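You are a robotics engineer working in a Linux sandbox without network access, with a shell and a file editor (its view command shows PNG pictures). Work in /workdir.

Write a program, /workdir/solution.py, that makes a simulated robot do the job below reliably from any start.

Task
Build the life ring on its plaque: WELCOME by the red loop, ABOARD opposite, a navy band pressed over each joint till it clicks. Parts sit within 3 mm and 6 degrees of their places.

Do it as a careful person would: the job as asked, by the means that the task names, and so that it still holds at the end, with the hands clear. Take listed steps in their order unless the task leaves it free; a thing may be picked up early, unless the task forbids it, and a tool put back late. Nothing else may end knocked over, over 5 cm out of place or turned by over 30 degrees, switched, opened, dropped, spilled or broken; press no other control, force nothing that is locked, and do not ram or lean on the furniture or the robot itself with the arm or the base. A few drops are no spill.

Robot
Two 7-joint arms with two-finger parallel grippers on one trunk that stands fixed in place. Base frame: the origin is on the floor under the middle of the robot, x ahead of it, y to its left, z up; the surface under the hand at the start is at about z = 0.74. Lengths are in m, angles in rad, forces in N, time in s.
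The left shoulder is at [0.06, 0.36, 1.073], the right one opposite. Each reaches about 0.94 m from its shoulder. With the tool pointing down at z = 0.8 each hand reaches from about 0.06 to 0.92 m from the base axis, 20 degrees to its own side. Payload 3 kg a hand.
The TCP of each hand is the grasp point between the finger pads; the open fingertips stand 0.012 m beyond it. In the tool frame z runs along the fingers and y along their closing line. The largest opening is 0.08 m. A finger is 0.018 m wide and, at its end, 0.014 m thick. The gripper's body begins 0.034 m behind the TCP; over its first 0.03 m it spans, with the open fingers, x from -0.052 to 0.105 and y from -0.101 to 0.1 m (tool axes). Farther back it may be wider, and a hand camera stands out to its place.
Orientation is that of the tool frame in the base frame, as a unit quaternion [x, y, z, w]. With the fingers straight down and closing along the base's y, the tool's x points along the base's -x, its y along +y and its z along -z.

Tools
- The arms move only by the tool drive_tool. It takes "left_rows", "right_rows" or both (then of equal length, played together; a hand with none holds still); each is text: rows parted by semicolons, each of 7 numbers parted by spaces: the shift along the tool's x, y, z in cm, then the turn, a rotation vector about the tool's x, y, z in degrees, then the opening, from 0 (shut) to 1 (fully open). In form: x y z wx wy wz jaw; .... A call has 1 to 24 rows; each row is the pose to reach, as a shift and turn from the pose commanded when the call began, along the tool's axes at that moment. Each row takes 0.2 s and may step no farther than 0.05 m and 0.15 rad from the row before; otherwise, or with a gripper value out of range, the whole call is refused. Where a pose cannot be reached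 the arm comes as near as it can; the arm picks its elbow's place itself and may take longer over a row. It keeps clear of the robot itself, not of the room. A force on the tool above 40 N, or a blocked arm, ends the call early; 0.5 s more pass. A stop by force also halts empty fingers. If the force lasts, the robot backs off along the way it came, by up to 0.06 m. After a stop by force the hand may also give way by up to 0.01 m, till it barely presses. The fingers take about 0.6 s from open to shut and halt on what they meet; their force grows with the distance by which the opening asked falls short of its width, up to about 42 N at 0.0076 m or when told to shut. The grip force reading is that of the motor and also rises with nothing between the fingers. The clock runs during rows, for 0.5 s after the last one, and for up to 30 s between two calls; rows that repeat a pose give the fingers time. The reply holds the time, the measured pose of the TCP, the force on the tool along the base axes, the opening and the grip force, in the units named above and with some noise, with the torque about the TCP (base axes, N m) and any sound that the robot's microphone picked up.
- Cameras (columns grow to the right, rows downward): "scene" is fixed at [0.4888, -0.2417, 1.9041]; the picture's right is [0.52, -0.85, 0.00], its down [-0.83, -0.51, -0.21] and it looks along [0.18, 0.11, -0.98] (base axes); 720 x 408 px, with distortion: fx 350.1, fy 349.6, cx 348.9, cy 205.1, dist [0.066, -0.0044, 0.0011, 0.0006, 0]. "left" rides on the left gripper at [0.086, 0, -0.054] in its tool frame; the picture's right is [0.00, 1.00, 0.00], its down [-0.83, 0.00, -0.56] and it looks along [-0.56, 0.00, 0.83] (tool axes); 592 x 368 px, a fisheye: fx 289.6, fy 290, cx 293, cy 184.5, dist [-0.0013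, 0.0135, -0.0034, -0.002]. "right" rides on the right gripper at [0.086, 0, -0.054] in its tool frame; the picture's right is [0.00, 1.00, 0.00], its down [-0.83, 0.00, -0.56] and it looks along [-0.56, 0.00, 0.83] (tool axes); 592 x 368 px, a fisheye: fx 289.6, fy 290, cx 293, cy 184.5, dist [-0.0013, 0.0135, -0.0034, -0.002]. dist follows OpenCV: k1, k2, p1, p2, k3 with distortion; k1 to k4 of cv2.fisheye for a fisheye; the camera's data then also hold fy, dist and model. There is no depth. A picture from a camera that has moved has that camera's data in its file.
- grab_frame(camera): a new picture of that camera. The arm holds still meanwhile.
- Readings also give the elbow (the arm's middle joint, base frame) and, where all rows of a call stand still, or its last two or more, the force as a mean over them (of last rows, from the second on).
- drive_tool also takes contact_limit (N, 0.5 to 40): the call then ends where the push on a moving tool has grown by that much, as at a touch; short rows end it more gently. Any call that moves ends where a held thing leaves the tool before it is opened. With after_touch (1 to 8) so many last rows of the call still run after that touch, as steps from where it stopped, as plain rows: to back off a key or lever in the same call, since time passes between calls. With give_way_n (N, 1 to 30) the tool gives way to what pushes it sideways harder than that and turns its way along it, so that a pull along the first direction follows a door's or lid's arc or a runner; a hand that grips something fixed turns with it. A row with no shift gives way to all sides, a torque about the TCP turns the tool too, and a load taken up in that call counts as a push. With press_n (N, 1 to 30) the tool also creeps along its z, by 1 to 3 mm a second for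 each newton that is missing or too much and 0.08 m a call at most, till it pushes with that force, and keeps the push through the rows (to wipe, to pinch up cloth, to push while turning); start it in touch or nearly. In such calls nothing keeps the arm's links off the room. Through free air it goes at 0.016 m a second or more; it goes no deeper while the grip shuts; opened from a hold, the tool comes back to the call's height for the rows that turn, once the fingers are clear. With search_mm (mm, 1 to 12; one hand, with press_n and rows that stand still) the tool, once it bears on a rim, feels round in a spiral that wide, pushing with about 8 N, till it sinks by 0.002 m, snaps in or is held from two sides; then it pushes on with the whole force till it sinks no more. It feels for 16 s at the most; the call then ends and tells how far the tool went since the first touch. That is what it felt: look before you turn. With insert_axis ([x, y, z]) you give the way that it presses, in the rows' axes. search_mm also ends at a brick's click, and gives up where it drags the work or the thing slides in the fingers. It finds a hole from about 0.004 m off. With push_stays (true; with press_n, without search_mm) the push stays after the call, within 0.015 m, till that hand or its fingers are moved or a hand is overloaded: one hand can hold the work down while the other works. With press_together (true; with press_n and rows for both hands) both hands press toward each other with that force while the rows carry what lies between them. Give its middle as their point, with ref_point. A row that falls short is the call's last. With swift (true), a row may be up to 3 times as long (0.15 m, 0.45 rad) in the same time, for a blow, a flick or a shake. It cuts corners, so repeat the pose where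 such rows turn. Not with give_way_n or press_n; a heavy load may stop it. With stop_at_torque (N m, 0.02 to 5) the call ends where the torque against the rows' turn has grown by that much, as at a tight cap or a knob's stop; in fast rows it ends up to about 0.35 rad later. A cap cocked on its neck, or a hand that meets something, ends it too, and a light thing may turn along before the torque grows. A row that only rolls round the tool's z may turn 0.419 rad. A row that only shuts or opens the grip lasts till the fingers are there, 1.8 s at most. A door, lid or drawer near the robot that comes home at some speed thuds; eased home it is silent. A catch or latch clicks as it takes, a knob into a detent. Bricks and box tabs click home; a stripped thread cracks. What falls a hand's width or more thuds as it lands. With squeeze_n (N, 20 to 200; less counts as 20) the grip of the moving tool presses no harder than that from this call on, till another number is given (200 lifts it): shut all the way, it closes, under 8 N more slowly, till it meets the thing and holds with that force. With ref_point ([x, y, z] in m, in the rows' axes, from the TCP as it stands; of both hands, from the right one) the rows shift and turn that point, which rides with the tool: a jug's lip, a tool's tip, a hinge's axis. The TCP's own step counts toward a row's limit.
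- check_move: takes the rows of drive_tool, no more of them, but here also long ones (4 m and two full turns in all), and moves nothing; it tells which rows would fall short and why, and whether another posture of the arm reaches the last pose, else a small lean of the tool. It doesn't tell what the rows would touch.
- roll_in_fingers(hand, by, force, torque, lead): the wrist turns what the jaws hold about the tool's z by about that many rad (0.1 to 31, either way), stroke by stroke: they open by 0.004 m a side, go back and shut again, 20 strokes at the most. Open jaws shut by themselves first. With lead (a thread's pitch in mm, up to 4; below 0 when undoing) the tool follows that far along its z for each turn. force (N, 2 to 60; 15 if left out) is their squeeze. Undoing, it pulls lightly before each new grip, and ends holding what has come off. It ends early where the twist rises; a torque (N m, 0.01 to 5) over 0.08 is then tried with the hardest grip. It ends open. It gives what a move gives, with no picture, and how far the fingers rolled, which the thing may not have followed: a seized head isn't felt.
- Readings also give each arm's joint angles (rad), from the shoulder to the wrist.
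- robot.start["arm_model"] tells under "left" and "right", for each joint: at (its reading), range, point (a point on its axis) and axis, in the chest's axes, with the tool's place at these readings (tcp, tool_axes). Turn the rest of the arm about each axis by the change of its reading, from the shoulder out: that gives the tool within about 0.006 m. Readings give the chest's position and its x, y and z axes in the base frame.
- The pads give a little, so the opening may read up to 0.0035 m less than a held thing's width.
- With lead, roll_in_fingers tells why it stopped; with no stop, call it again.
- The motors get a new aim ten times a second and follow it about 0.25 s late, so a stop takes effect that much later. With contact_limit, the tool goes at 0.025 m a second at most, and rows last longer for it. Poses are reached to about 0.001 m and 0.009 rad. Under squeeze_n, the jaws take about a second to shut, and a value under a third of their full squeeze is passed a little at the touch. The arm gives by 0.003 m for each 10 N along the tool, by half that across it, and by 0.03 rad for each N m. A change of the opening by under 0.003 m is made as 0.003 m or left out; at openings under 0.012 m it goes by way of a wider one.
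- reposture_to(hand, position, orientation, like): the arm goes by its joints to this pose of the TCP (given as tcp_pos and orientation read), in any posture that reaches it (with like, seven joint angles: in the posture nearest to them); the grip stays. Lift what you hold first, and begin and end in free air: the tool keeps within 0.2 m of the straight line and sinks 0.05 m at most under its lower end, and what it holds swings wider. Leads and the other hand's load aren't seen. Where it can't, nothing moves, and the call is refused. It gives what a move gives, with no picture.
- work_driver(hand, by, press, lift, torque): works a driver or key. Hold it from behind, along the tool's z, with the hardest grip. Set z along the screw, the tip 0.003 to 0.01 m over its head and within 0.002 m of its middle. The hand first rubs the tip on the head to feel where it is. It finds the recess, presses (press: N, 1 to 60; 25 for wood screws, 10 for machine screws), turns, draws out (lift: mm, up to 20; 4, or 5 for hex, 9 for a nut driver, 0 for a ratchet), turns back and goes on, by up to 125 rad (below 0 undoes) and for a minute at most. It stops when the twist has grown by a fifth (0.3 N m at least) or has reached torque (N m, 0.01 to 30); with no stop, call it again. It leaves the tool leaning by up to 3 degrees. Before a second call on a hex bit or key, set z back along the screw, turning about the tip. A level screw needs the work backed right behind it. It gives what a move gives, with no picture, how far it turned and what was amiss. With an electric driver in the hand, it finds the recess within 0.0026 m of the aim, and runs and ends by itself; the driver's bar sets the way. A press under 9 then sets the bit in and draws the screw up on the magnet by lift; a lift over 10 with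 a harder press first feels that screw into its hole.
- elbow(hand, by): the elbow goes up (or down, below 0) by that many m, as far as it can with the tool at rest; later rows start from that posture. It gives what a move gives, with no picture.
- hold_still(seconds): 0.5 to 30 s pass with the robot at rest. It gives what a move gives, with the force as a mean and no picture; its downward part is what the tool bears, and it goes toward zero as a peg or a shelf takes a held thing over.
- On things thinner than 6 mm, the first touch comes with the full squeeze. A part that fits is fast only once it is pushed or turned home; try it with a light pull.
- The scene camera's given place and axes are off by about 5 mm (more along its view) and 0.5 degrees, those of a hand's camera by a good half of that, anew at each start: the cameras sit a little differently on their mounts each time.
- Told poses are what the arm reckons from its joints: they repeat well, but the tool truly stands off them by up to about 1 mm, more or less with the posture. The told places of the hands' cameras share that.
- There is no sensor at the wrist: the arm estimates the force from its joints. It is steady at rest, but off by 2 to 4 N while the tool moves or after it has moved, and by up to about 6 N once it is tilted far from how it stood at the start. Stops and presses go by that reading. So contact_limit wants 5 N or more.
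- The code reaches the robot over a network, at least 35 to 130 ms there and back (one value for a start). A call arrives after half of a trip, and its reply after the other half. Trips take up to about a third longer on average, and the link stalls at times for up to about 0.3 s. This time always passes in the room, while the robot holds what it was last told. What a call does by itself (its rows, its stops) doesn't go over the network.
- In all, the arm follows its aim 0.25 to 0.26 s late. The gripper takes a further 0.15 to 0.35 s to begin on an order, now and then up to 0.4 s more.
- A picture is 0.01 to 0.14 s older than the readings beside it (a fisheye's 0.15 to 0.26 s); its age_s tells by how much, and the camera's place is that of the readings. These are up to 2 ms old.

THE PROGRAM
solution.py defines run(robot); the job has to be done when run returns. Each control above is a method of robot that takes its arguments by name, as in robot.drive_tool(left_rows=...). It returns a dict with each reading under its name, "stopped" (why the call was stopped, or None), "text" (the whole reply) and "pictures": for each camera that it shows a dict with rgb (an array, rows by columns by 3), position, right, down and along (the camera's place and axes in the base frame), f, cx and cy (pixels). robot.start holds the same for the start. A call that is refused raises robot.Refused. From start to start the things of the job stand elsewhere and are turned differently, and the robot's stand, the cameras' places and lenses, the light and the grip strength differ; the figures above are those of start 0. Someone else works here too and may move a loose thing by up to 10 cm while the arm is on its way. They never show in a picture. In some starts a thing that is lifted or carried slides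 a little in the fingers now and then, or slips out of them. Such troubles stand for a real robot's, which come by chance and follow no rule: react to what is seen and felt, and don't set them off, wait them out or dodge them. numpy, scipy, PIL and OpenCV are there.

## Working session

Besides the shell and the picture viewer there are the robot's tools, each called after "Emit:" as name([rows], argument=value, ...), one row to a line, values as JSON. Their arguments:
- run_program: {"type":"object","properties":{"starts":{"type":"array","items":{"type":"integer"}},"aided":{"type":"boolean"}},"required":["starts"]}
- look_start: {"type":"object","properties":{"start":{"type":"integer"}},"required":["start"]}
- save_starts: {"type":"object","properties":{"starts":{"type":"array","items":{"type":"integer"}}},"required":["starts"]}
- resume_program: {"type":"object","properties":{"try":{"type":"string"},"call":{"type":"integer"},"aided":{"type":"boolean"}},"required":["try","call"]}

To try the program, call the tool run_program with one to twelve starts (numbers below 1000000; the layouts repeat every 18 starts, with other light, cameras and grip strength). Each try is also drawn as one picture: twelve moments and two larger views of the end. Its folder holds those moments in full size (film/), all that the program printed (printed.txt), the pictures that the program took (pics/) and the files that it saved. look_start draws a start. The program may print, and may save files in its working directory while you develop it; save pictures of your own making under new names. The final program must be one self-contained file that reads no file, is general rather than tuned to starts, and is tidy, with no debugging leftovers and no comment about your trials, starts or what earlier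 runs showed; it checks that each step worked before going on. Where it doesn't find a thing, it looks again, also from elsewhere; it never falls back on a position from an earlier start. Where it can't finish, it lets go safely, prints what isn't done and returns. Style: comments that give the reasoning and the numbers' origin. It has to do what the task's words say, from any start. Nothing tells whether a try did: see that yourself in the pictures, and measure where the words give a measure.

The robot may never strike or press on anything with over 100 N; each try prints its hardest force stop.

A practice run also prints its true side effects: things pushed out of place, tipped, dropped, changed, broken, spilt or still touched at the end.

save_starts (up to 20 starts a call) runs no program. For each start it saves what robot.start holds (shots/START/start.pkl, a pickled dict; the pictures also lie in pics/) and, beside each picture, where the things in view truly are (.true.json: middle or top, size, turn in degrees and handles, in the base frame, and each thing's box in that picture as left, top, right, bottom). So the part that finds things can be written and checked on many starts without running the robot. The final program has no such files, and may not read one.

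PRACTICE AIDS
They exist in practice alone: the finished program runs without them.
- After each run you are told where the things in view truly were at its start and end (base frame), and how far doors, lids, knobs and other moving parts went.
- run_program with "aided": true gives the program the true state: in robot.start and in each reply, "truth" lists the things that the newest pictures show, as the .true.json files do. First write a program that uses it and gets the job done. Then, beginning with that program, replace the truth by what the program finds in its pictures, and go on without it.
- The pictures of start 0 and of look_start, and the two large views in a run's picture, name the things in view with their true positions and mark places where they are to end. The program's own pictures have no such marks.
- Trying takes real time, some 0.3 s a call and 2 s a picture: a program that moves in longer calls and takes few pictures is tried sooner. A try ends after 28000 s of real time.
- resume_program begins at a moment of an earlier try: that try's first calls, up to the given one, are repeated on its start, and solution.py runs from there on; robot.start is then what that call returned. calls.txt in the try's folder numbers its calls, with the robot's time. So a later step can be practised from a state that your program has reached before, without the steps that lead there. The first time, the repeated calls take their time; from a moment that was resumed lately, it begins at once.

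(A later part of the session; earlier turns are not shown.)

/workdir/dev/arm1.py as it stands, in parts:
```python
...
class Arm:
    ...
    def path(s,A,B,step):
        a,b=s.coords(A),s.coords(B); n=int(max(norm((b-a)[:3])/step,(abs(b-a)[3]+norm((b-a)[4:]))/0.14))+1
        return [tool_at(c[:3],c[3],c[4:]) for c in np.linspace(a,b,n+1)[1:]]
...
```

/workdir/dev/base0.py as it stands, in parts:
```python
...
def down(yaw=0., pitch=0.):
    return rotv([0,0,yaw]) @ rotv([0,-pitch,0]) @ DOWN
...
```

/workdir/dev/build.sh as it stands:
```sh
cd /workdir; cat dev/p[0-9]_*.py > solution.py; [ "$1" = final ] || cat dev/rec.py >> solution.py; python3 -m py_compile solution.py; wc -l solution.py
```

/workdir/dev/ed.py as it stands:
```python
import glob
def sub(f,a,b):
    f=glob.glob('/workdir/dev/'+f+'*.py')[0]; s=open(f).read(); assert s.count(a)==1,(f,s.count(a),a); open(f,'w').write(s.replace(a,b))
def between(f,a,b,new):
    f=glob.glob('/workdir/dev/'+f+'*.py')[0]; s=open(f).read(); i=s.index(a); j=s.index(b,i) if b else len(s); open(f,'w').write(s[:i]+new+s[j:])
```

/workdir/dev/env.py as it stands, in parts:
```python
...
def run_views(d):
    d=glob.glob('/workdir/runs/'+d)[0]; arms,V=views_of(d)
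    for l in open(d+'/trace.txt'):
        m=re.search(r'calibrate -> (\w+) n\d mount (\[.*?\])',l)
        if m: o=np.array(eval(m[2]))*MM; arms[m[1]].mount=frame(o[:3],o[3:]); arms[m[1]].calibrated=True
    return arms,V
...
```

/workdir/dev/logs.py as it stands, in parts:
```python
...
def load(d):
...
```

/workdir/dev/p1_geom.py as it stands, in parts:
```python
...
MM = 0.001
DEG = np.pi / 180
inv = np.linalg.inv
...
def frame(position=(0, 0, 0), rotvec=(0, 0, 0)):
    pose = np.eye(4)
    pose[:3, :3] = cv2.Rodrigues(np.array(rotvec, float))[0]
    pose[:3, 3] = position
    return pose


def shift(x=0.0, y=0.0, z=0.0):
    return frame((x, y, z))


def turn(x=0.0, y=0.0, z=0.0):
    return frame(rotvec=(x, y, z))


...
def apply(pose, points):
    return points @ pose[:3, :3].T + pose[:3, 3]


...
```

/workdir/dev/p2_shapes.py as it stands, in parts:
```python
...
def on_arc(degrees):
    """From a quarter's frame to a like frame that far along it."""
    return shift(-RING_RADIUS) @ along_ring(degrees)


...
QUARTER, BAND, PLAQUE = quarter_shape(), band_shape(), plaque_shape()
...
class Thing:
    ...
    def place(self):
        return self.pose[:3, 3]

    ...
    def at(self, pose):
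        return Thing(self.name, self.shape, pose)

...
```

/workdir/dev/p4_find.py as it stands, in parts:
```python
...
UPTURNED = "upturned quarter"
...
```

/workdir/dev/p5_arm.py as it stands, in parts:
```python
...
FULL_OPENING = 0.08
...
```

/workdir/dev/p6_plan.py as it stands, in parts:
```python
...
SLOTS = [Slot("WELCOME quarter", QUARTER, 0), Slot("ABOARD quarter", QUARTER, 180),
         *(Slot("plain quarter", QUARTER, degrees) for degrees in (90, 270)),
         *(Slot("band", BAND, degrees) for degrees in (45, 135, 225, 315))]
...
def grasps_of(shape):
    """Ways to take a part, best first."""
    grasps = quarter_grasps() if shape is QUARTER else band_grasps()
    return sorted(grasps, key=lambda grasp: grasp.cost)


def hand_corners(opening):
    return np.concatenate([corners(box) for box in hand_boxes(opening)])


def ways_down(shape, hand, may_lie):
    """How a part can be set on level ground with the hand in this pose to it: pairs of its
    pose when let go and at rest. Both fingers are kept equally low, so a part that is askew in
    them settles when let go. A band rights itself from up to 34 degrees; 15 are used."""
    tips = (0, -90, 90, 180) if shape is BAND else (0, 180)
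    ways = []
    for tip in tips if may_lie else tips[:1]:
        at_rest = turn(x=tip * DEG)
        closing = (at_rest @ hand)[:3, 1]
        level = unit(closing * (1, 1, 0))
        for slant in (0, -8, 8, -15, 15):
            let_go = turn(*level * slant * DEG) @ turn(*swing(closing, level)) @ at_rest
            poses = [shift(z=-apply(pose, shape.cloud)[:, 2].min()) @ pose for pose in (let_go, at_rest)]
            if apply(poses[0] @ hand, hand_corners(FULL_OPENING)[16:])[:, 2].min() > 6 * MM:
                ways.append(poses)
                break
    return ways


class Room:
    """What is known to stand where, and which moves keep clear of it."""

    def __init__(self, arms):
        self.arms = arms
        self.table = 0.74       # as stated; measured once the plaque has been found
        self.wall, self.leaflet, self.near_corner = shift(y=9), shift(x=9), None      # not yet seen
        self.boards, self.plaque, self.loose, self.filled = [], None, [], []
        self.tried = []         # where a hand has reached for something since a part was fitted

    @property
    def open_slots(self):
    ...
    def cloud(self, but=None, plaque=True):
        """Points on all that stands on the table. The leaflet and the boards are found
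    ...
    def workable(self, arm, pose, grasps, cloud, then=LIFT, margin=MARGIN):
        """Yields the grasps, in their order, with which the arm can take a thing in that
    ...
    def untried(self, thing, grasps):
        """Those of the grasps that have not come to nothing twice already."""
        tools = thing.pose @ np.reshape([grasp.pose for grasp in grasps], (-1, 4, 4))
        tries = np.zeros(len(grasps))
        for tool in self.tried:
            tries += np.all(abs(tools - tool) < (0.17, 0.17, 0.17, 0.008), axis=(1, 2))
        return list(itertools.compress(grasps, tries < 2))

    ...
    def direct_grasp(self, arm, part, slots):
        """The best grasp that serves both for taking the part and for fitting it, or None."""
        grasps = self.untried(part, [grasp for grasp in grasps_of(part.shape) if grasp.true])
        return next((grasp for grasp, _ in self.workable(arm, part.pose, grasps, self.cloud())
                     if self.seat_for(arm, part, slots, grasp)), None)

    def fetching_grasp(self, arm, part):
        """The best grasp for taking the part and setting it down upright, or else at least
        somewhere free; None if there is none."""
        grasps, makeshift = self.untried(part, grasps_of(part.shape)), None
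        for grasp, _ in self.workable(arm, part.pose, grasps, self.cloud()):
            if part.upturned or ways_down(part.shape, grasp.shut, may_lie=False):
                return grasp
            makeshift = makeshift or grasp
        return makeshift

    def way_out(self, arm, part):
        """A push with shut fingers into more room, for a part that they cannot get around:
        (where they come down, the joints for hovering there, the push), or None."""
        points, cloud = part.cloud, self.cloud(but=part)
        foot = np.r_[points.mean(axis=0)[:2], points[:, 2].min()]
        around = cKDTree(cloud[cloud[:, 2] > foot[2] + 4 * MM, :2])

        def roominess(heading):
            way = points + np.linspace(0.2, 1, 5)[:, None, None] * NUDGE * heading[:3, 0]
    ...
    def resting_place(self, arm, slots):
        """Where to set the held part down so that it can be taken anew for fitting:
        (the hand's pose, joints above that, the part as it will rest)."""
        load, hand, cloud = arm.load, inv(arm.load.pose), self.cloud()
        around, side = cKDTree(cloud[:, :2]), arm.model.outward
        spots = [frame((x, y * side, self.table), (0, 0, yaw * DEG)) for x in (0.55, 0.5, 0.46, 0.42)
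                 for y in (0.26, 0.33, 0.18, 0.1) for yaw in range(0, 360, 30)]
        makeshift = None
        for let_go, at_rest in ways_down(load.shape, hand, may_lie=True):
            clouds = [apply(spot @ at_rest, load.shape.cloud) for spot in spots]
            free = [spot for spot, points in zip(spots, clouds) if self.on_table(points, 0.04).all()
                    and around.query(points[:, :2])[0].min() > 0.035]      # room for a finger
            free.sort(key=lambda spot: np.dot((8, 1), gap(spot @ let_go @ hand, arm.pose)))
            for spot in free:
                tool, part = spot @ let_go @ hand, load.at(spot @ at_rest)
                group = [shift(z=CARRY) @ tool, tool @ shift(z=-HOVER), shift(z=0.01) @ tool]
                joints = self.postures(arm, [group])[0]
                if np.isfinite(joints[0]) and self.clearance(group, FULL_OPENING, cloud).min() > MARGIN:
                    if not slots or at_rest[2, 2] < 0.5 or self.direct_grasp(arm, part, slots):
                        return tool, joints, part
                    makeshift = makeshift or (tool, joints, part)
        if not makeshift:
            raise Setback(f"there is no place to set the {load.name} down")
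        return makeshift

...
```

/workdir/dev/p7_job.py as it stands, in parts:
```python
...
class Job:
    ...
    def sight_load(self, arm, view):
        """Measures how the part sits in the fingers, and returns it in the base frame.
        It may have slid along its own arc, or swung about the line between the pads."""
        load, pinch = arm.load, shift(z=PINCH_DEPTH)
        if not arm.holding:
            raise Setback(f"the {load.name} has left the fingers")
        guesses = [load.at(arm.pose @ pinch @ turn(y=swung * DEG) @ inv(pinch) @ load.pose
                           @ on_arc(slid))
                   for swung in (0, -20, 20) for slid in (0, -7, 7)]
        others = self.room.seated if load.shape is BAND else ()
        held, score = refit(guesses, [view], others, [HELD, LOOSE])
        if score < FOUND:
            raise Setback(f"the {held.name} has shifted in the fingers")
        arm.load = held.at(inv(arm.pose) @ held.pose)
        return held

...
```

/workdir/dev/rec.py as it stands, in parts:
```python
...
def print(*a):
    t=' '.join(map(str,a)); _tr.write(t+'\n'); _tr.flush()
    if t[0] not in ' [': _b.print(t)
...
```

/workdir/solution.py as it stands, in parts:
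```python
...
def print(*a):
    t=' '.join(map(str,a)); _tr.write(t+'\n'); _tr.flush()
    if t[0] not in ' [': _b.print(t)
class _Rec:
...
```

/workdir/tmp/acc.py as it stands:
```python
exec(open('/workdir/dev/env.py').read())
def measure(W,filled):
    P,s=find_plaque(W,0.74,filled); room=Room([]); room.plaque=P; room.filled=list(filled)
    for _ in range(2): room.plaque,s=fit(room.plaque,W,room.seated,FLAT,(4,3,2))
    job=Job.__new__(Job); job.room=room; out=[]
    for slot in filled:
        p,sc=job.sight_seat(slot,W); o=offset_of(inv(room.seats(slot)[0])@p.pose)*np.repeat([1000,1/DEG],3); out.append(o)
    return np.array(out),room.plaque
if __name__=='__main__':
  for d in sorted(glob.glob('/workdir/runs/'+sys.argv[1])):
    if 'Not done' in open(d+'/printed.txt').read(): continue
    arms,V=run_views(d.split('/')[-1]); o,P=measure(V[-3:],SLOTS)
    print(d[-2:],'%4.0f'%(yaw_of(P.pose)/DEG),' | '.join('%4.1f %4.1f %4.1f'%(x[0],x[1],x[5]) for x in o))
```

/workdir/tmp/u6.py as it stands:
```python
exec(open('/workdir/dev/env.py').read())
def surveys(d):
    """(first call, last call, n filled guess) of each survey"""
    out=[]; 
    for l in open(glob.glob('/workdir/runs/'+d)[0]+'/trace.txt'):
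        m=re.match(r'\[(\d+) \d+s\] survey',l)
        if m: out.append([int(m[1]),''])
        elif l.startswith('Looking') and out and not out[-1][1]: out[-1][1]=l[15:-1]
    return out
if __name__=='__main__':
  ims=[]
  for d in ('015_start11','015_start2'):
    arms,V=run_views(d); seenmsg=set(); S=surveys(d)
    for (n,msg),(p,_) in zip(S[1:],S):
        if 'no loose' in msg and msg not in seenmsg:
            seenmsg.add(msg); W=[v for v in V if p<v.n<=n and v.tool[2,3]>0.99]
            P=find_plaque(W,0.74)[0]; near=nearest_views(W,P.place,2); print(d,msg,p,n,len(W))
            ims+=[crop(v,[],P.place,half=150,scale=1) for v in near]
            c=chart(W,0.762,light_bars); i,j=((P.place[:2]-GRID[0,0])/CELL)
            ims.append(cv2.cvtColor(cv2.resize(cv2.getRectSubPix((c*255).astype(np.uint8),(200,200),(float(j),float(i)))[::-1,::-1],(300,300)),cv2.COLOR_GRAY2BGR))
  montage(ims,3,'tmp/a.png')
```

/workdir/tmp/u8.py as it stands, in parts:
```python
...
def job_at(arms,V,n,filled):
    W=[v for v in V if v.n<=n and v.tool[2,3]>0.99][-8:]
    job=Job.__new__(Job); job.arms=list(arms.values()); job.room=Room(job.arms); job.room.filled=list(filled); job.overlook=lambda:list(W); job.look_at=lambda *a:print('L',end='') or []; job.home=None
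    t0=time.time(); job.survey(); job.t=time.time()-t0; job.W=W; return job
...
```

View /workdir/tmp/a.png

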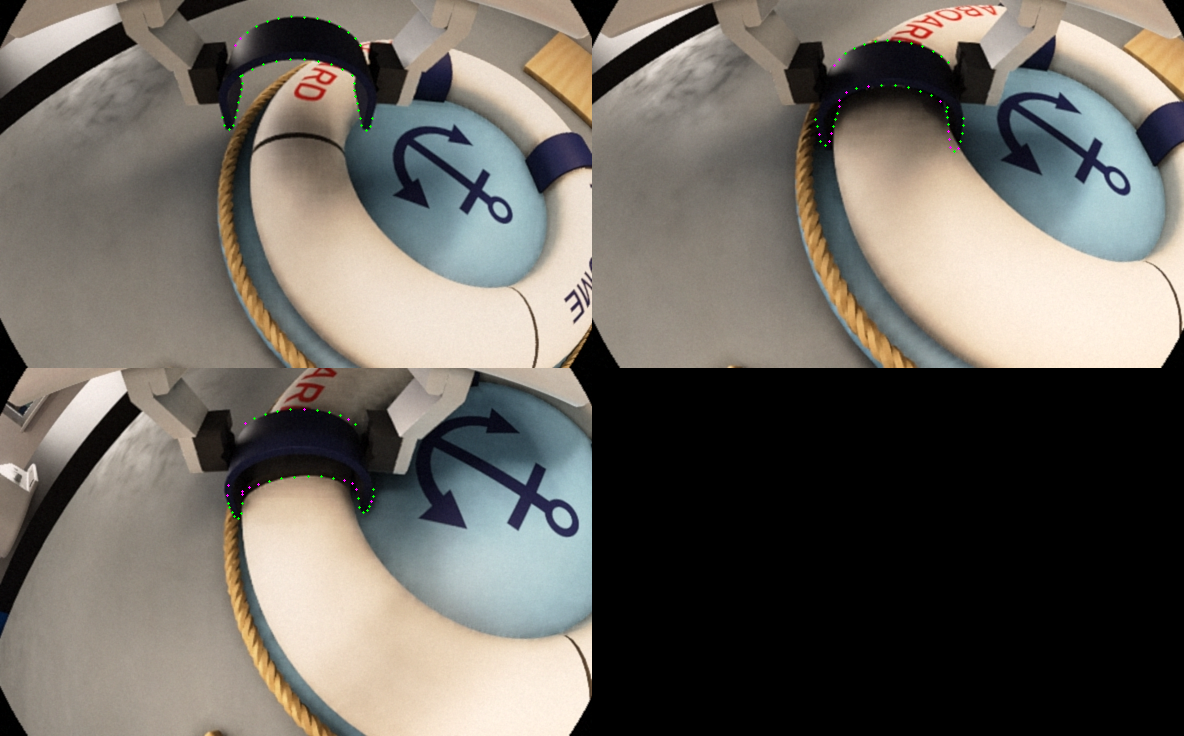

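```bash
cd /workdir && cat > tmp/e.py <<'E'
import sys; sys.path.insert(0,'/workdir/dev')
from ed import *
sub('p7','''        It may have slid along its own arc, or swung about the line between the pads."""''',
'''        It may have slid along its own arc or down, or swung about the line between the pads."""''')
between('p7','        guesses = [load.at(arm.pose @ pinch','        others = self.room.seated if load.shape is BAND','''        swings = [pinch @ turn(y=angle * DEG) @ inv(pinch) for angle in (0, -20, 20)]
        slides = np.eye(4), shift(z=-7 * MM), on_arc(-7), on_arc(7)
        guesses = [load.at(arm.pose @ swung @ load.pose @ slid)
                   for swung, slid in itertools.product(swings, slides)]
''')
sub('p6','def ways_down(shape, hand, may_lie):','def ways_down(shape, hand):')
sub('p6','''    tips = (0, -90, 90, 180) if shape is BAND else (0, 180)
    ways = []
    for tip in tips if may_lie else tips[:1]:
''','''    ways, body = [], hand_corners(FULL_OPENING)[16:]
    for tip in (0, -90, 90, 180) if shape is BAND else (0, 180):
''')
sub('p6','apply(poses[0] @ hand, hand_corners(FULL_OPENING)[16:])','apply(poses[0] @ hand, body)')
sub('p6','''    return ways


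class Room:''','''    return ways


def uprightness(pose):
    """1 for a part that stands, 0 for one on its side, -1 for one on its back."""
    return round(pose[2, 2])


def best_rest(shape, grasp):
    """The greatest uprightness in which a part taken so can be set down."""
    return max((uprightness(at_rest) for _, at_rest in ways_down(shape, grasp.shut)), default=-2)


class Room:''')
between('p6','    def fetching_grasp','    def way_out','''    def fetching_grasp(self, arm, part, righting=False):
        """The best grasp for taking the part and setting it down upright (from its back, on its
        side); failing that, and unless righting is a must, any grasp. None if there is none."""
        grasps, makeshift = self.untried(part, grasps_of(part.shape)), None
        for grasp, _ in self.workable(arm, part.pose, grasps, self.cloud()):
            if part.name == UPTURNED or best_rest(part.shape, grasp) > min(uprightness(part.pose), 0):
                return grasp
            makeshift = makeshift or grasp
        return None if righting else makeshift

''')
sub('p6','ways_down(load.shape, hand, may_lie=True)','ways_down(load.shape, hand)')
sub('p6','''                    if not slots or at_rest[2, 2] < 0.5 or self.direct_grasp(arm, part, slots):
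''','''                    if not slots or (self.direct_grasp(arm, part, slots) if uprightness(at_rest) == 1
                                     else self.fetching_grasp(arm, part, righting=True)):
''')
E
python3 tmp/e.py && sh dev/build.sh && cat > tmp/q.py <<'E'
import sys; sys.argv=sys.argv[:1]
exec(open('/workdir/tmp/u8.py').read())
arms,V=run_views('028_start59')
job=job_at(arms,V,279,[SLOTS[i] for i in (0,1,2,3,4,5)]); room=job.room; other=room.loose[1:]; slots=room.open_slots
rng=np.random.default_rng(0)
for k in range(14):
    tip=(180,90)[k%2]; x,y=rng.uniform(0.42,0.8),rng.uniform(0.2,0.45)*rng.choice([-1,1]); y+=0.05*(y>0)
    pose=frame((x,y,0),(0,0,rng.uniform(0,6.3)))@turn(x=tip*DEG); pose=shift(z=0.749-apply(pose,BAND.cloud)[:,2].min())@pose
    part=Thing('band',BAND,pose) if k else room.loose[0]; arm=job.arms[int(part.place[1]<0)]; out=[PP(part.pose)]; room.tried=[]
    for step in range(6):
        t0=time.time(); room.loose=other+[part]
        if room.direct_grasp(arm,part,slots): out.append('DIRECT'); break
        g=room.fetching_grasp(arm,part)
        if not g: out.append('NONE'); break
        room.tried.append(part.pose@g.pose); room.loose=list(other); arm.load=part.at(inv(g.shut)); T=part.pose@g.pose
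        arm.readings[arm.side+'_tcp_pos']=T[:3,3]; arm.readings[arm.side+'_orientation']=Rotation.from_matrix(T[:3,:3]).as_quat()
        try: part=room.resting_place(arm,slots)[2]
        except Setback as e: out.append(str(e)); break
        out.append('c%.1f>%d(%.0fs)'%(g.cost,uprightness(part.pose),time.time()-t0))
    print(*out)
E
python3 tmp/q.py
```

```text
1945 solution.py
[489.1, -70.0, 772.1] [-7.4, -0.3, -45.9] c11.9>0(1s) c4.0>1(0s) DIRECT
[729.0, -428.2, 761.8] [0.0, 90.0, -141.0] c4.0>1(0s) DIRECT
[697.2, 385.9, 780.6] [0.0, 0.0, 114.5] c10.0>0(0s) c5.2>1(0s) DIRECT
[421.0, 464.4, 761.8] [0.0, 90.0, 12.1] c4.4>1(0s) DIRECT
[697.3, -243.9, 780.6] [0.0, 0.0, 15.4] c10.0>0(0s) c4.4>1(0s) DIRECT
[533.9, 355.7, 761.8] [0.0, 90.0, 10.2] c4.4>1(0s) DIRECT
[467.2, 417.7, 780.6] [0.0, 0.0, 42.1] c9.3>0(0s) c4.0>1(0s) DIRECT
[565.8, 499.3, 761.8] [0.0, 90.0, -6.0] c4.4>1(0s) DIRECT
[680.5, 412.6, 780.6] [0.0, 0.0, -39.6] c10.0>0(0s) c4.4>1(0s) DIRECT
[471.3, 430.4, 761.8] [0.0, 90.0, -170.4] c4.7>0(2s) c4.0>1(0s) DIRECT
[537.9, 371.5, 780.6] [0.0, 0.0, 157.2] c10.0>0(0s) c4.4>1(0s) DIRECT
[556.0, 392.9, 761.8] [0.0, 90.0, 116.2] c4.0>1(0s) DIRECT
[645.8, 334.5, 780.6] [0.0, 0.0, 141.4] c10.0>0(0s) c4.4>1(0s) DIRECT
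[506.3, -355.8, 761.8] [0.0, 90.0, 30.3] c4.0>1(0s) DIRECT
```

```bash
cd /workdir && cat dev/drop.py
```

```text
# ---- dev only: let parts fall on purpose to practise the recovery ----
def _drops():
    fp=Job.fit_part; done=collections.Counter()
    def fit_part(self,arm,slot,number):
        key=len(self.room.filled); rng=np.random.default_rng(int(abs(self.room.plaque.place[0]*1e7))+key)
        if done[key]<1:
            done[key]+=1
            goal=self.room.seats(slot)[number]@shift(z=CARRY)@inv(arm.load.pose); d=gap(arm.pose,goal)[0]
            back=rng.uniform(0,0.2) if rng.random()<0.8 else rng.uniform(0,0.01)
            T=between(goal,arm.pose,1001)[int(min(back/d,1)*1000)]; q=self.room.postures(arm,[[T]])[0]
            if np.isfinite(q[0]):
                self.travel(arm,T,q); arm.set_jaw(0.06); arm.wait(); arm.look()
                print('[drop]',slot.name,round(back,3),[(t['name'][:7],t['centre'],t['yaw'],t['tilt']) for t in arm.robot.truth or [] if norm((np.array(t['centre'])-T[:3,3])[:2])<0.06 and ('band' in t['name'])==(slot.shape is BAND) and 'plaque' not in t['name']])
                raise Setback('DROP '+slot.name)
        return fp(self,arm,slot,number)
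    Job.fit_part=fit_part
_drops()
```

```bash
cd /workdir && sh dev/build.sh && cat dev/drop.py >> solution.py && sed -i "s/if t\[0\] not in ' \[': _b.print(t)/if t[0] not in ' [' and 'DROP' not in t: _b.print(t)/" solution.py && grep -c "'DROP' not in" solution.py
```

```text
1945 solution.py
1
```

Emit:
run_program(starts=[1003,1005,1011,1014,1017], aided=true)

```text
start 1003: the program ran to its end; ended at 1262 s after 775 calls; force stops 0; side effects: none; picture: runs/029_start1003/film.png
truly, at the start (base frame, m): round plaque middle [0.743, 0.056, 0.753], turned -95.0 degrees; welcome ring quarter middle [0.88, 0.55, 0.763], turned -68.0 degrees; aboard ring quarter middle [0.715, 0.477, 0.763], turned -32.0 degrees; plain ring quarter middle [0.881, -0.348, 0.763], turned -124.0 degrees; plain ring quarter middle [0.686, -0.435, 0.763], turned 72.0 degrees; navy band middle [0.818, 0.264, 0.765], turned -22.0 degrees; navy band middle [0.653, 0.362, 0.761], turned -28.0 degrees; navy band middle [0.805, -0.22, 0.765], turned -12.0 degrees; navy band middle [0.692, -0.151, 0.765], turned -1.0 degrees; life ring parts board middle [0.782, 0.413, 0.744], turned -93.0 degrees; life ring parts board middle [0.784, -0.29, 0.744], turned -91.0 degrees
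truly, at the end (base frame, m): round plaque middle [0.739, 0.054, 0.753], turned -88.0 degrees; welcome ring quarter middle [0.799, 0.056, 0.768], turned -87.0 degrees; aboard ring quarter middle [0.643, 0.051, 0.768], turned 92.0 degrees; plain ring quarter middle [0.717, 0.132, 0.768], turned 2.0 degrees; plain ring quarter middle [0.725, -0.025, 0.768], turned -178.0 degrees; navy band middle [0.657, 0.113, 0.77], turned 91.0 degrees; navy band middle [0.78, 0.118, 0.77], turned 3.0 degrees; navy band middle [0.786, -0.006, 0.77], turned 92.0 degrees; navy band middle [0.662, -0.01, 0.77], turned 3.0 degrees; shredded paper tuft middle [0.478, -0.716, 0.983], turned -60.0 degrees; left small pail handle middle [0.497, -0.758, 0.929], turned to -0.0 degrees (shut 0.0, open 266.0)
truly, parts that move: left small pail handle turns from 0 (shut) to 266 (open) degrees: -0 at the start, -0 to -0 on the way, -0 at the end
The life ring is built, and all its parts were seen in their places.

start 1005: the program ran to its end; ended at 1210 s after 775 calls; force stops 0; side effects: none; picture: runs/029_start1005/film.png
truly, at the start (base frame, m): round plaque middle [0.733, 0.052, 0.753], turned -96.0 degrees; welcome ring quarter middle [0.822, 0.504, 0.763], turned -1.0 degrees; aboard ring quarter middle [0.652, 0.5, 0.763], turned 115.0 degrees; plain ring quarter middle [0.904, -0.327, 0.763], turned -174.0 degrees; plain ring quarter middle [0.75, -0.325, 0.763], turned -93.0 degrees; navy band middle [0.83, 0.305, 0.765], turned -38.0 degrees; navy band middle [0.695, 0.277, 0.765], turned 99.0 degrees; navy band middle [0.841, -0.171, 0.765], turned -114.0 degrees; navy band middle [0.711, -0.171, 0.765], turned -55.0 degrees; life ring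 parts board middle [0.803, -0.268, 0.744], turned -93.0 degrees; life ring parts board middle [0.726, 0.409, 0.744], turned -70.0 degrees
truly, at the end (base frame, m): round plaque middle [0.728, 0.045, 0.753], turned -94.0 degrees; welcome ring quarter middle [0.787, 0.041, 0.768], turned -94.0 degrees; aboard ring quarter middle [0.632, 0.053, 0.768], turned 87.0 degrees; plain ring quarter middle [0.715, 0.126, 0.768], turned -4.0 degrees; plain ring quarter middle [0.703, -0.032, 0.768], turned 175.0 degrees; navy band middle [0.652, 0.114, 0.77], turned -94.0 degrees; navy band middle [0.776, 0.104, 0.77], turned -5.0 degrees; navy band middle [0.766, -0.02, 0.77], turned -94.0 degrees; navy band middle [0.643, -0.009, 0.77], turned -6.0 degrees; life ring parts board middle [0.726, 0.409, 0.744], turned -70.0 degrees; left small pail handle middle [0.497, -0.758, 0.929], turned to -0.0 degrees (shut 0.0, open 266.0)
truly, parts that move: left small pail handle turns from 0 (shut) to 266 (open) degrees: -0 at the start, -0 to -0 on the way, -0 at the end
Looking again: something slipped from the right hand.
The life ring is built, and all its parts were seen in their places.

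start 1011: the program ran to its end; ended at 1167 s after 720 calls; force stops 0; side effects: none; picture: runs/029_start1011/film.png
truly, at the start (base frame, m): round plaque middle [0.667, -0.03, 0.753], turned 87.0 degrees; welcome ring quarter middle [0.867, 0.427, 0.763], turned -104.0 degrees; aboard ring quarter middle [0.676, 0.384, 0.763], turned -30.0 degrees; plain ring quarter middle [0.83, -0.505, 0.763], turned -21.0 degrees; plain ring quarter middle [0.673, -0.502, 0.763], turned 78.0 degrees; navy band middle [0.843, 0.164, 0.765], turned -167.0 degrees; navy band middle [0.66, 0.194, 0.761], turned -92.0 degrees; navy band middle [0.809, -0.363, 0.765], turned 0.0 degrees; navy band middle [0.687, -0.246, 0.761], turned -14.0 degrees; life ring parts board middle [0.741, -0.407, 0.744], turned -86.0 degrees; life ring parts board middle [0.777, 0.289, 0.744], turned -90.0 degrees
truly, at the end (base frame, m): round plaque middle [0.663, -0.03, 0.753], turned 86.0 degrees; welcome ring quarter middle [0.602, -0.026, 0.768], turned 86.0 degrees; aboard ring quarter middle [0.758, -0.037, 0.768], turned -94.0 degrees; plain ring quarter middle [0.686, 0.047, 0.768], turned -4.0 degrees; plain ring quarter middle [0.675, -0.11, 0.768], turned 176.0 degrees; navy band middle [0.623, 0.035, 0.77], turned 86.0 degrees; navy band middle [0.746, 0.026, 0.77], turned -4.0 degrees; navy band middle [0.737, -0.097, 0.77], turned 85.0 degrees; navy band middle [0.614, -0.089, 0.77], turned -4.0 degrees; life ring parts board middle [0.741, -0.407, 0.744], turned -86.0 degrees
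truly, parts that move: left small pail handle turns from 0 (shut) to 266 (open) degrees: -0 at the start, -0 to -0 on the way, -0 at the end
The life ring is built, and all its parts were seen in their places.

start 1014: the program ran to its end; ended at 1435 s after 867 calls; force stops 0; side effects: none; picture: runs/029_start1014/film.png
truly, at the start (base frame, m): round plaque middle [0.718, 0.03, 0.753], turned -77.0 degrees; welcome ring quarter middle [0.836, 0.519, 0.763], turned 45.0 degrees; aboard ring quarter middle [0.655, 0.471, 0.763], turned -49.0 degrees; plain ring quarter middle [0.839, -0.407, 0.761], turned 129.0 degrees; plain ring quarter middle [0.629, -0.44, 0.763], turned -94.0 degrees; navy band middle [0.749, 0.261, 0.765], turned -161.0 degrees; navy band middle [0.629, 0.276, 0.761], turned 146.0 degrees; navy band middle [0.706, -0.177, 0.761], turned -173.0 degrees; navy band middle [0.632, -0.183, 0.761], turned -177.0 degrees; life ring parts board middle [0.697, -0.329, 0.744], turned -83.0 degrees; life ring parts board middle [0.73, 0.369, 0.744], turned -89.0 degrees
truly, at the end (base frame, m): round plaque middle [0.714, 0.029, 0.753], turned -77.0 degrees; welcome ring quarter middle [0.772, 0.043, 0.768], turned -77.0 degrees; aboard ring quarter middle [0.62, 0.007, 0.768], turned 103.0 degrees; plain ring quarter middle [0.678, 0.101, 0.768], turned 14.0 degrees; plain ring quarter middle [0.713, -0.052, 0.768], turned -167.0 degrees; navy band middle [0.742, 0.1, 0.77], turned -166.0 degrees; navy band middle [0.623, 0.071, 0.77], turned -77.0 degrees; navy band middle [0.769, -0.021, 0.77], turned -78.0 degrees; navy band middle [0.649, -0.049, 0.77], turned 13.0 degrees; life ring parts board middle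 [0.697, -0.33, 0.744], turned -83.0 degrees; life ring parts board middle [0.73, 0.369, 0.744], turned -89.0 degrees
truly, parts that move: left small pail handle turns from 0 (shut) to 266 (open) degrees: -0 at the start, -0 to -0 on the way, -0 at the end
Looking again: something slipped from the left hand.
Looking again: the ABOARD quarter has left the fingers.
Looking again: the fingers missed the plain quarter.
Looking again: something slipped from the left hand.
Looking again: something slipped from the left hand.
Looking again: the band is not where it was seen.
The life ring is built, and all its parts were seen in their places.

start 1017: the program ran to its end; ended at 1279 s after 774 calls; force stops 0; side effects: none; picture: runs/029_start1017/film.png
truly, at the start (base frame, m): round plaque middle [0.738, 0.007, 0.753], turned 92.0 degrees; welcome ring quarter middle [0.844, 0.44, 0.763], turned -69.0 degrees; aboard ring quarter middle [0.68, 0.441, 0.763], turned 68.0 degrees; plain ring quarter middle [0.81, -0.434, 0.763], turned 140.0 degrees; plain ring quarter middle [0.68, -0.449, 0.763], turned 92.0 degrees; navy band middle [0.895, 0.32, 0.765], turned 99.0 degrees; navy band middle [0.762, 0.325, 0.765], turned -137.0 degrees; navy band middle [0.847, -0.271, 0.761], turned 142.0 degrees; navy band middle [0.662, -0.247, 0.765], turned -124.0 degrees; life ring parts board middle [0.729, -0.315, 0.744], turned -91.0 degrees; life ring parts board middle [0.769, 0.367, 0.744], turned -68.0 degrees
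truly, at the end (base frame, m): round plaque middle [0.734, 0.007, 0.753], turned 92.0 degrees; welcome ring quarter middle [0.673, 0.005, 0.768], turned 92.0 degrees; aboard ring quarter middle [0.83, 0.011, 0.768], turned -88.0 degrees; plain ring quarter middle [0.749, 0.087, 0.768], turned 2.0 degrees; plain ring quarter middle [0.754, -0.071, 0.768], turned -178.0 degrees; navy band middle [0.688, 0.068, 0.77], turned 92.0 degrees; navy band middle [0.811, 0.072, 0.77], turned -179.0 degrees; navy band middle [0.815, -0.052, 0.77], turned 91.0 degrees; navy band middle [0.692, -0.056, 0.77], turned -178.0 degrees; life ring parts board middle [0.729, -0.315, 0.744], turned -91.0 degrees
truly, parts that move: left small pail handle turns from 0 (shut) to 266 (open) degrees: -0 at the start, -0 to -0 on the way, -0 at the end
The life ring is built, and all its parts were seen in their places.
```

```bash
cd /workdir; python3 tmp/acc.py '029_*' | cut -c1-200; for d in runs/029*; do echo $d snaps $(grep -c snap $d/trace.txt) inplace $(grep -c fit_in_place $d/trace.txt) turn $(grep -c turn_over $d/trace.txt) nudge $(grep -c nudge $d/trace.txt); done; grep -B5 "missed the\|band is not" runs/029_start1014/trace.txt | cut -c1-150; for d in runs/028*; do echo -n "$(grep -c snap $d/trace.txt) "; done
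```

```text
03    3 -0.4 -0.8  0.4 | -0.0  0.1 -0.0 |  0.1  0.2 -0.1 |  0.5  0.8 -0.4 | -1.1  0.4  0.4 | -0.6 -0.2 -0.8 | -0.8 -0.0  0.7 |  0.3 -0.6 -0.3
05   -4 -0.0 -0.4  0.2 | -0.1 -0.8  0.4 |  0.6  0.2 -0.1 |  0.1  0.8 -0.4 | -0.3  0.3 -0.3 |  0.5 -0.1  0.4 | -1.4 -0.9 -1.4 | -0.5 -0.7 -0.4
11  176  0.7  0.2 -0.1 | -0.8 -0.4  0.2 |  0.8 -0.2  0.1 |  0.1  0.5 -0.2 |  0.5  0.1  0.2 | -0.6 -1.0 -0.9 | -1.4  0.2 -0.1 | -0.2  0.9 -0.3
14   13 -0.1  0.5 -0.2 | -0.4  0.3 -0.2 |  0.1 -0.3  0.2 |  0.1 -0.1  0.1 | -0.3  0.9  1.4 | -1.2  0.0 -0.1 | -0.2 -0.5 -0.2 | -1.4  0.0 -0.6
17 -178  0.8  0.2 -0.1 | -0.6  0.2 -0.1 |  1.1 -0.0  0.0 |  1.0  0.4 -0.2 |  0.1 -0.6 -0.3 | -1.2 -0.3 -0.8 | -0.6  0.8 -0.5 | -0.1  0.3  0.1
runs/029_start1003 snaps 4 inplace 2 turn 0 nudge 0
runs/029_start1005 snaps 4 inplace 1 turn 0 nudge 0
runs/029_start1011 snaps 4 inplace 1 turn 0 nudge 0
runs/029_start1014 snaps 4 inplace 4 turn 0 nudge 0
runs/029_start1017 snaps 4 inplace 0 turn 0 nudge 0
[304 528s] take_hold right plain quarter cost 1.8
    refit plain q 1.00 d=[-0.7, 10.2, -0.1, 0.7, 0.3, 6.5] [641.9, -78.1, 763.7] [-23.8, 0.4, -78.0]
[308 538s] take_hold right plain quarter cost 2.0
    refit plain q 1.00 d=[-0.0, -0.4, -0.2, -0.6, -0.3, 0.1] [641.5, -78.2, 763.5] [-23.5, -0.1, -77.6]
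    refit plain q 0.99 d=[-0.0, 0.2, 0.1, -0.0, 0.5, 0.0] [641.7, -78.1, 763.6] [-24.1, -0.2, -77.6]
Looking again: the fingers missed the plain quarter.
--
    refit band 0.92 d=[0.4, 0.1, 0.4, 0.1, -0.3, 0.0] [530.0, 136.9, 772.4] [7.9, 0.0, -45.8]
    refit band(held) 0.94 d=[0.3, 0.5, 0.0, 1.8, 0.1, -1.1] 
[663 1100s] set_down left 
[667 1116s] take_hold left band cost 8.9
    refit band 0.41 d=[-17.6, -11.2, -2.8, -10.7, 26.4, 13.9] [517.6, 182.8, 764.4] [-10.8, -72.6, -65.6]
Looking again: the band is not where it was seen.
4 4 4 4 4 4 4 4 4 4 4 4 
```

```bash
cd /workdir && sh dev/build.sh final; awk 'length>100 {print FILENAME":"FNR": "$0}' dev/p*.py | sed 's#dev/##'; python3 -m pyflakes solution.py 2>&1 | head; python3 - <<'E'
import ast,re,collections
s=open('/workdir/solution.py').read(); t=ast.parse(s)
names=[n.name for n in ast.walk(t) if isinstance(n,(ast.FunctionDef,ast.ClassDef))]+[x.id for n in t.body if isinstance(n,ast.Assign) for tg in n.targets for x in ast.walk(tg) if isinstance(x,ast.Name)]
used=collections.Counter([n.id for n in ast.walk(t) if isinstance(n,ast.Name) and isinstance(n.ctx,ast.Load)]+[n.attr for n in ast.walk(t) if isinstance(n,ast.Attribute)])
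print('unused',[n for n in names if not used[n]])
for f in ast.walk(t):
    if isinstance(f,ast.FunctionDef):
        ld={n.id for n in ast.walk(f) if isinstance(n,ast.Name) and isinstance(n.ctx,ast.Load)}
        st={n.id for n in ast.walk(f) if isinstance(n,ast.Name) and isinstance(n.ctx,ast.Store)}|{a.arg for a in f.args.args}
        if st-ld-{'_','self'}: print(f.name,st-ld-{'_','self'})
E
grep -n "tool_at(.*lean\|tool_at([^()]*([^()]*)[^()]*,[^()]*,[^()]*)" solution.py | head
```

```text
1881 solution.py
p2_shapes.py:125:                     for radius, z in ((4.08, 0), (4.08, 3.7), (4.08, 7.4), (4.08, 11), (3.2, 11.8))])
p3_vision.py:103:     on_outline = (facing[0] != facing[1]) & ~marked(view.silhouette(shape.hulls, thing.pose), outside)
p3_vision.py:129:     offsets = steps[best + 1] + 0.25 * (before - after) / np.minimum(before - 2 * here + after, -1e-6)
p3_vision.py:130:     grain = np.clip(profiles.mean(axis=(1, 2)) / 25, 1.2, 3.5)      # levels a pixel; less in the dark
p4_find.py:187:             fits += [fit(level, near, others, LOOSE, reaches) for reaches in ((4, 3, 2), (10, 7, 5, 3, 2))]
p6_plan.py:17: APART = 0.13                # this far back from where they meet, the hands can swing past each other
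p6_plan.py:94:             poses = [shift(z=-apply(pose, shape.cloud)[:, 2].min()) @ pose for pose in (let_go, at_rest)]
p6_plan.py:139:                 if np.all(abs(offset_of(inv(seat) @ part.pose)) < (0.005, 0.012, 0.004, 0.2, 0.2, 0.25)):
p6_plan.py:152:                 & ((by_leaflet[..., 0] < -0.012) | (abs(by_leaflet[..., 1]) > LEAFLET_WIDTH / 2 + 0.012)))
p6_plan.py:175:             least = min(outline[:, 2].min() - self.table, -apply(inv(self.wall), outline)[:, 1].max())
p6_plan.py:176:             near = np.all((cloud > outline.min(axis=0) - 0.03) & (cloud < outline.max(axis=0) + 0.03), 1)
p6_plan.py:228:             poses = [drawn_in(pose, share) for pose, share in zip((arm.pose, goal), shares) if share]
p6_plan.py:241:             groups = np.stack([tools @ shift(z=-HOVER), tools @ shift(z=-0.02), tools, then @ tools], 1)
p6_plan.py:278:             if part.name == UPTURNED or best_rest(part.shape, grasp) > min(uprightness(part.pose), 0):
p6_plan.py:322:         spots = [frame((x, y * side, self.table), (0, 0, yaw * DEG)) for x in (0.55, 0.5, 0.46, 0.42)
p6_plan.py:334:                 if np.isfinite(joints[0]) and self.clearance(group, FULL_OPENING, cloud).min() > MARGIN:
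p6_plan.py:335:                     if not slots or (self.direct_grasp(arm, part, slots) if uprightness(at_rest) == 1
p6_plan.py:349:         for x, yaw, spin, base in itertools.product((0.55, 0.47), (0, -20, 20), range(0, 360, 45), bases):
p6_plan.py:357:             spare = np.minimum(spare, abs(joints[-1][..., None] - arm.model.limits).min(axis=(1, 2)))
p6_plan.py:378:             served, reach = 0, EASY_REACH + (0.01 if best is None else 0)      # no slide for a trifle
p6_plan.py:402:                 holds += [(turn(z=degrees * DEG) @ tool_at(middle, yaw), width) for yaw in (0, np.pi)]
p6_plan.py:403:         grasps = [make_grasp(base, width, pitch=pitch) for pitch in (0, 10) for base, width in holds]
p7_job.py:147:             return Thing(read_quarter(part, pictures), shape, part.pose) if shape is QUARTER else part
p7_job.py:202:             if score < 0.5 or (score > FOUND and np.any(np.greater(gap(part.pose, seat), TOLERANCE))):
p7_job.py:213:         views = [view for yaw in (1.2, -0.5, -2.2) for view in self.look_at(arm, place, yaw, 0, 0.15)]
p7_job.py:282:         self.set_down(taker, [slot for slot in self.room.open_slots if slot.name == taker.load.name])
p7_job.py:413:             ((arm, part, room.direct_grasp(arm, part, slots)) for arm, part in pairs if part.name == due),
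python3.13: No module named pyflakes
unused ['run', '__init__', '__init__', '__init__', '__init__', '__init__', '__init__', '__init__']
likely_poses {'score'}
97:def tool_at(position, yaw=0.0, lean=(0, 0, 0)):
```

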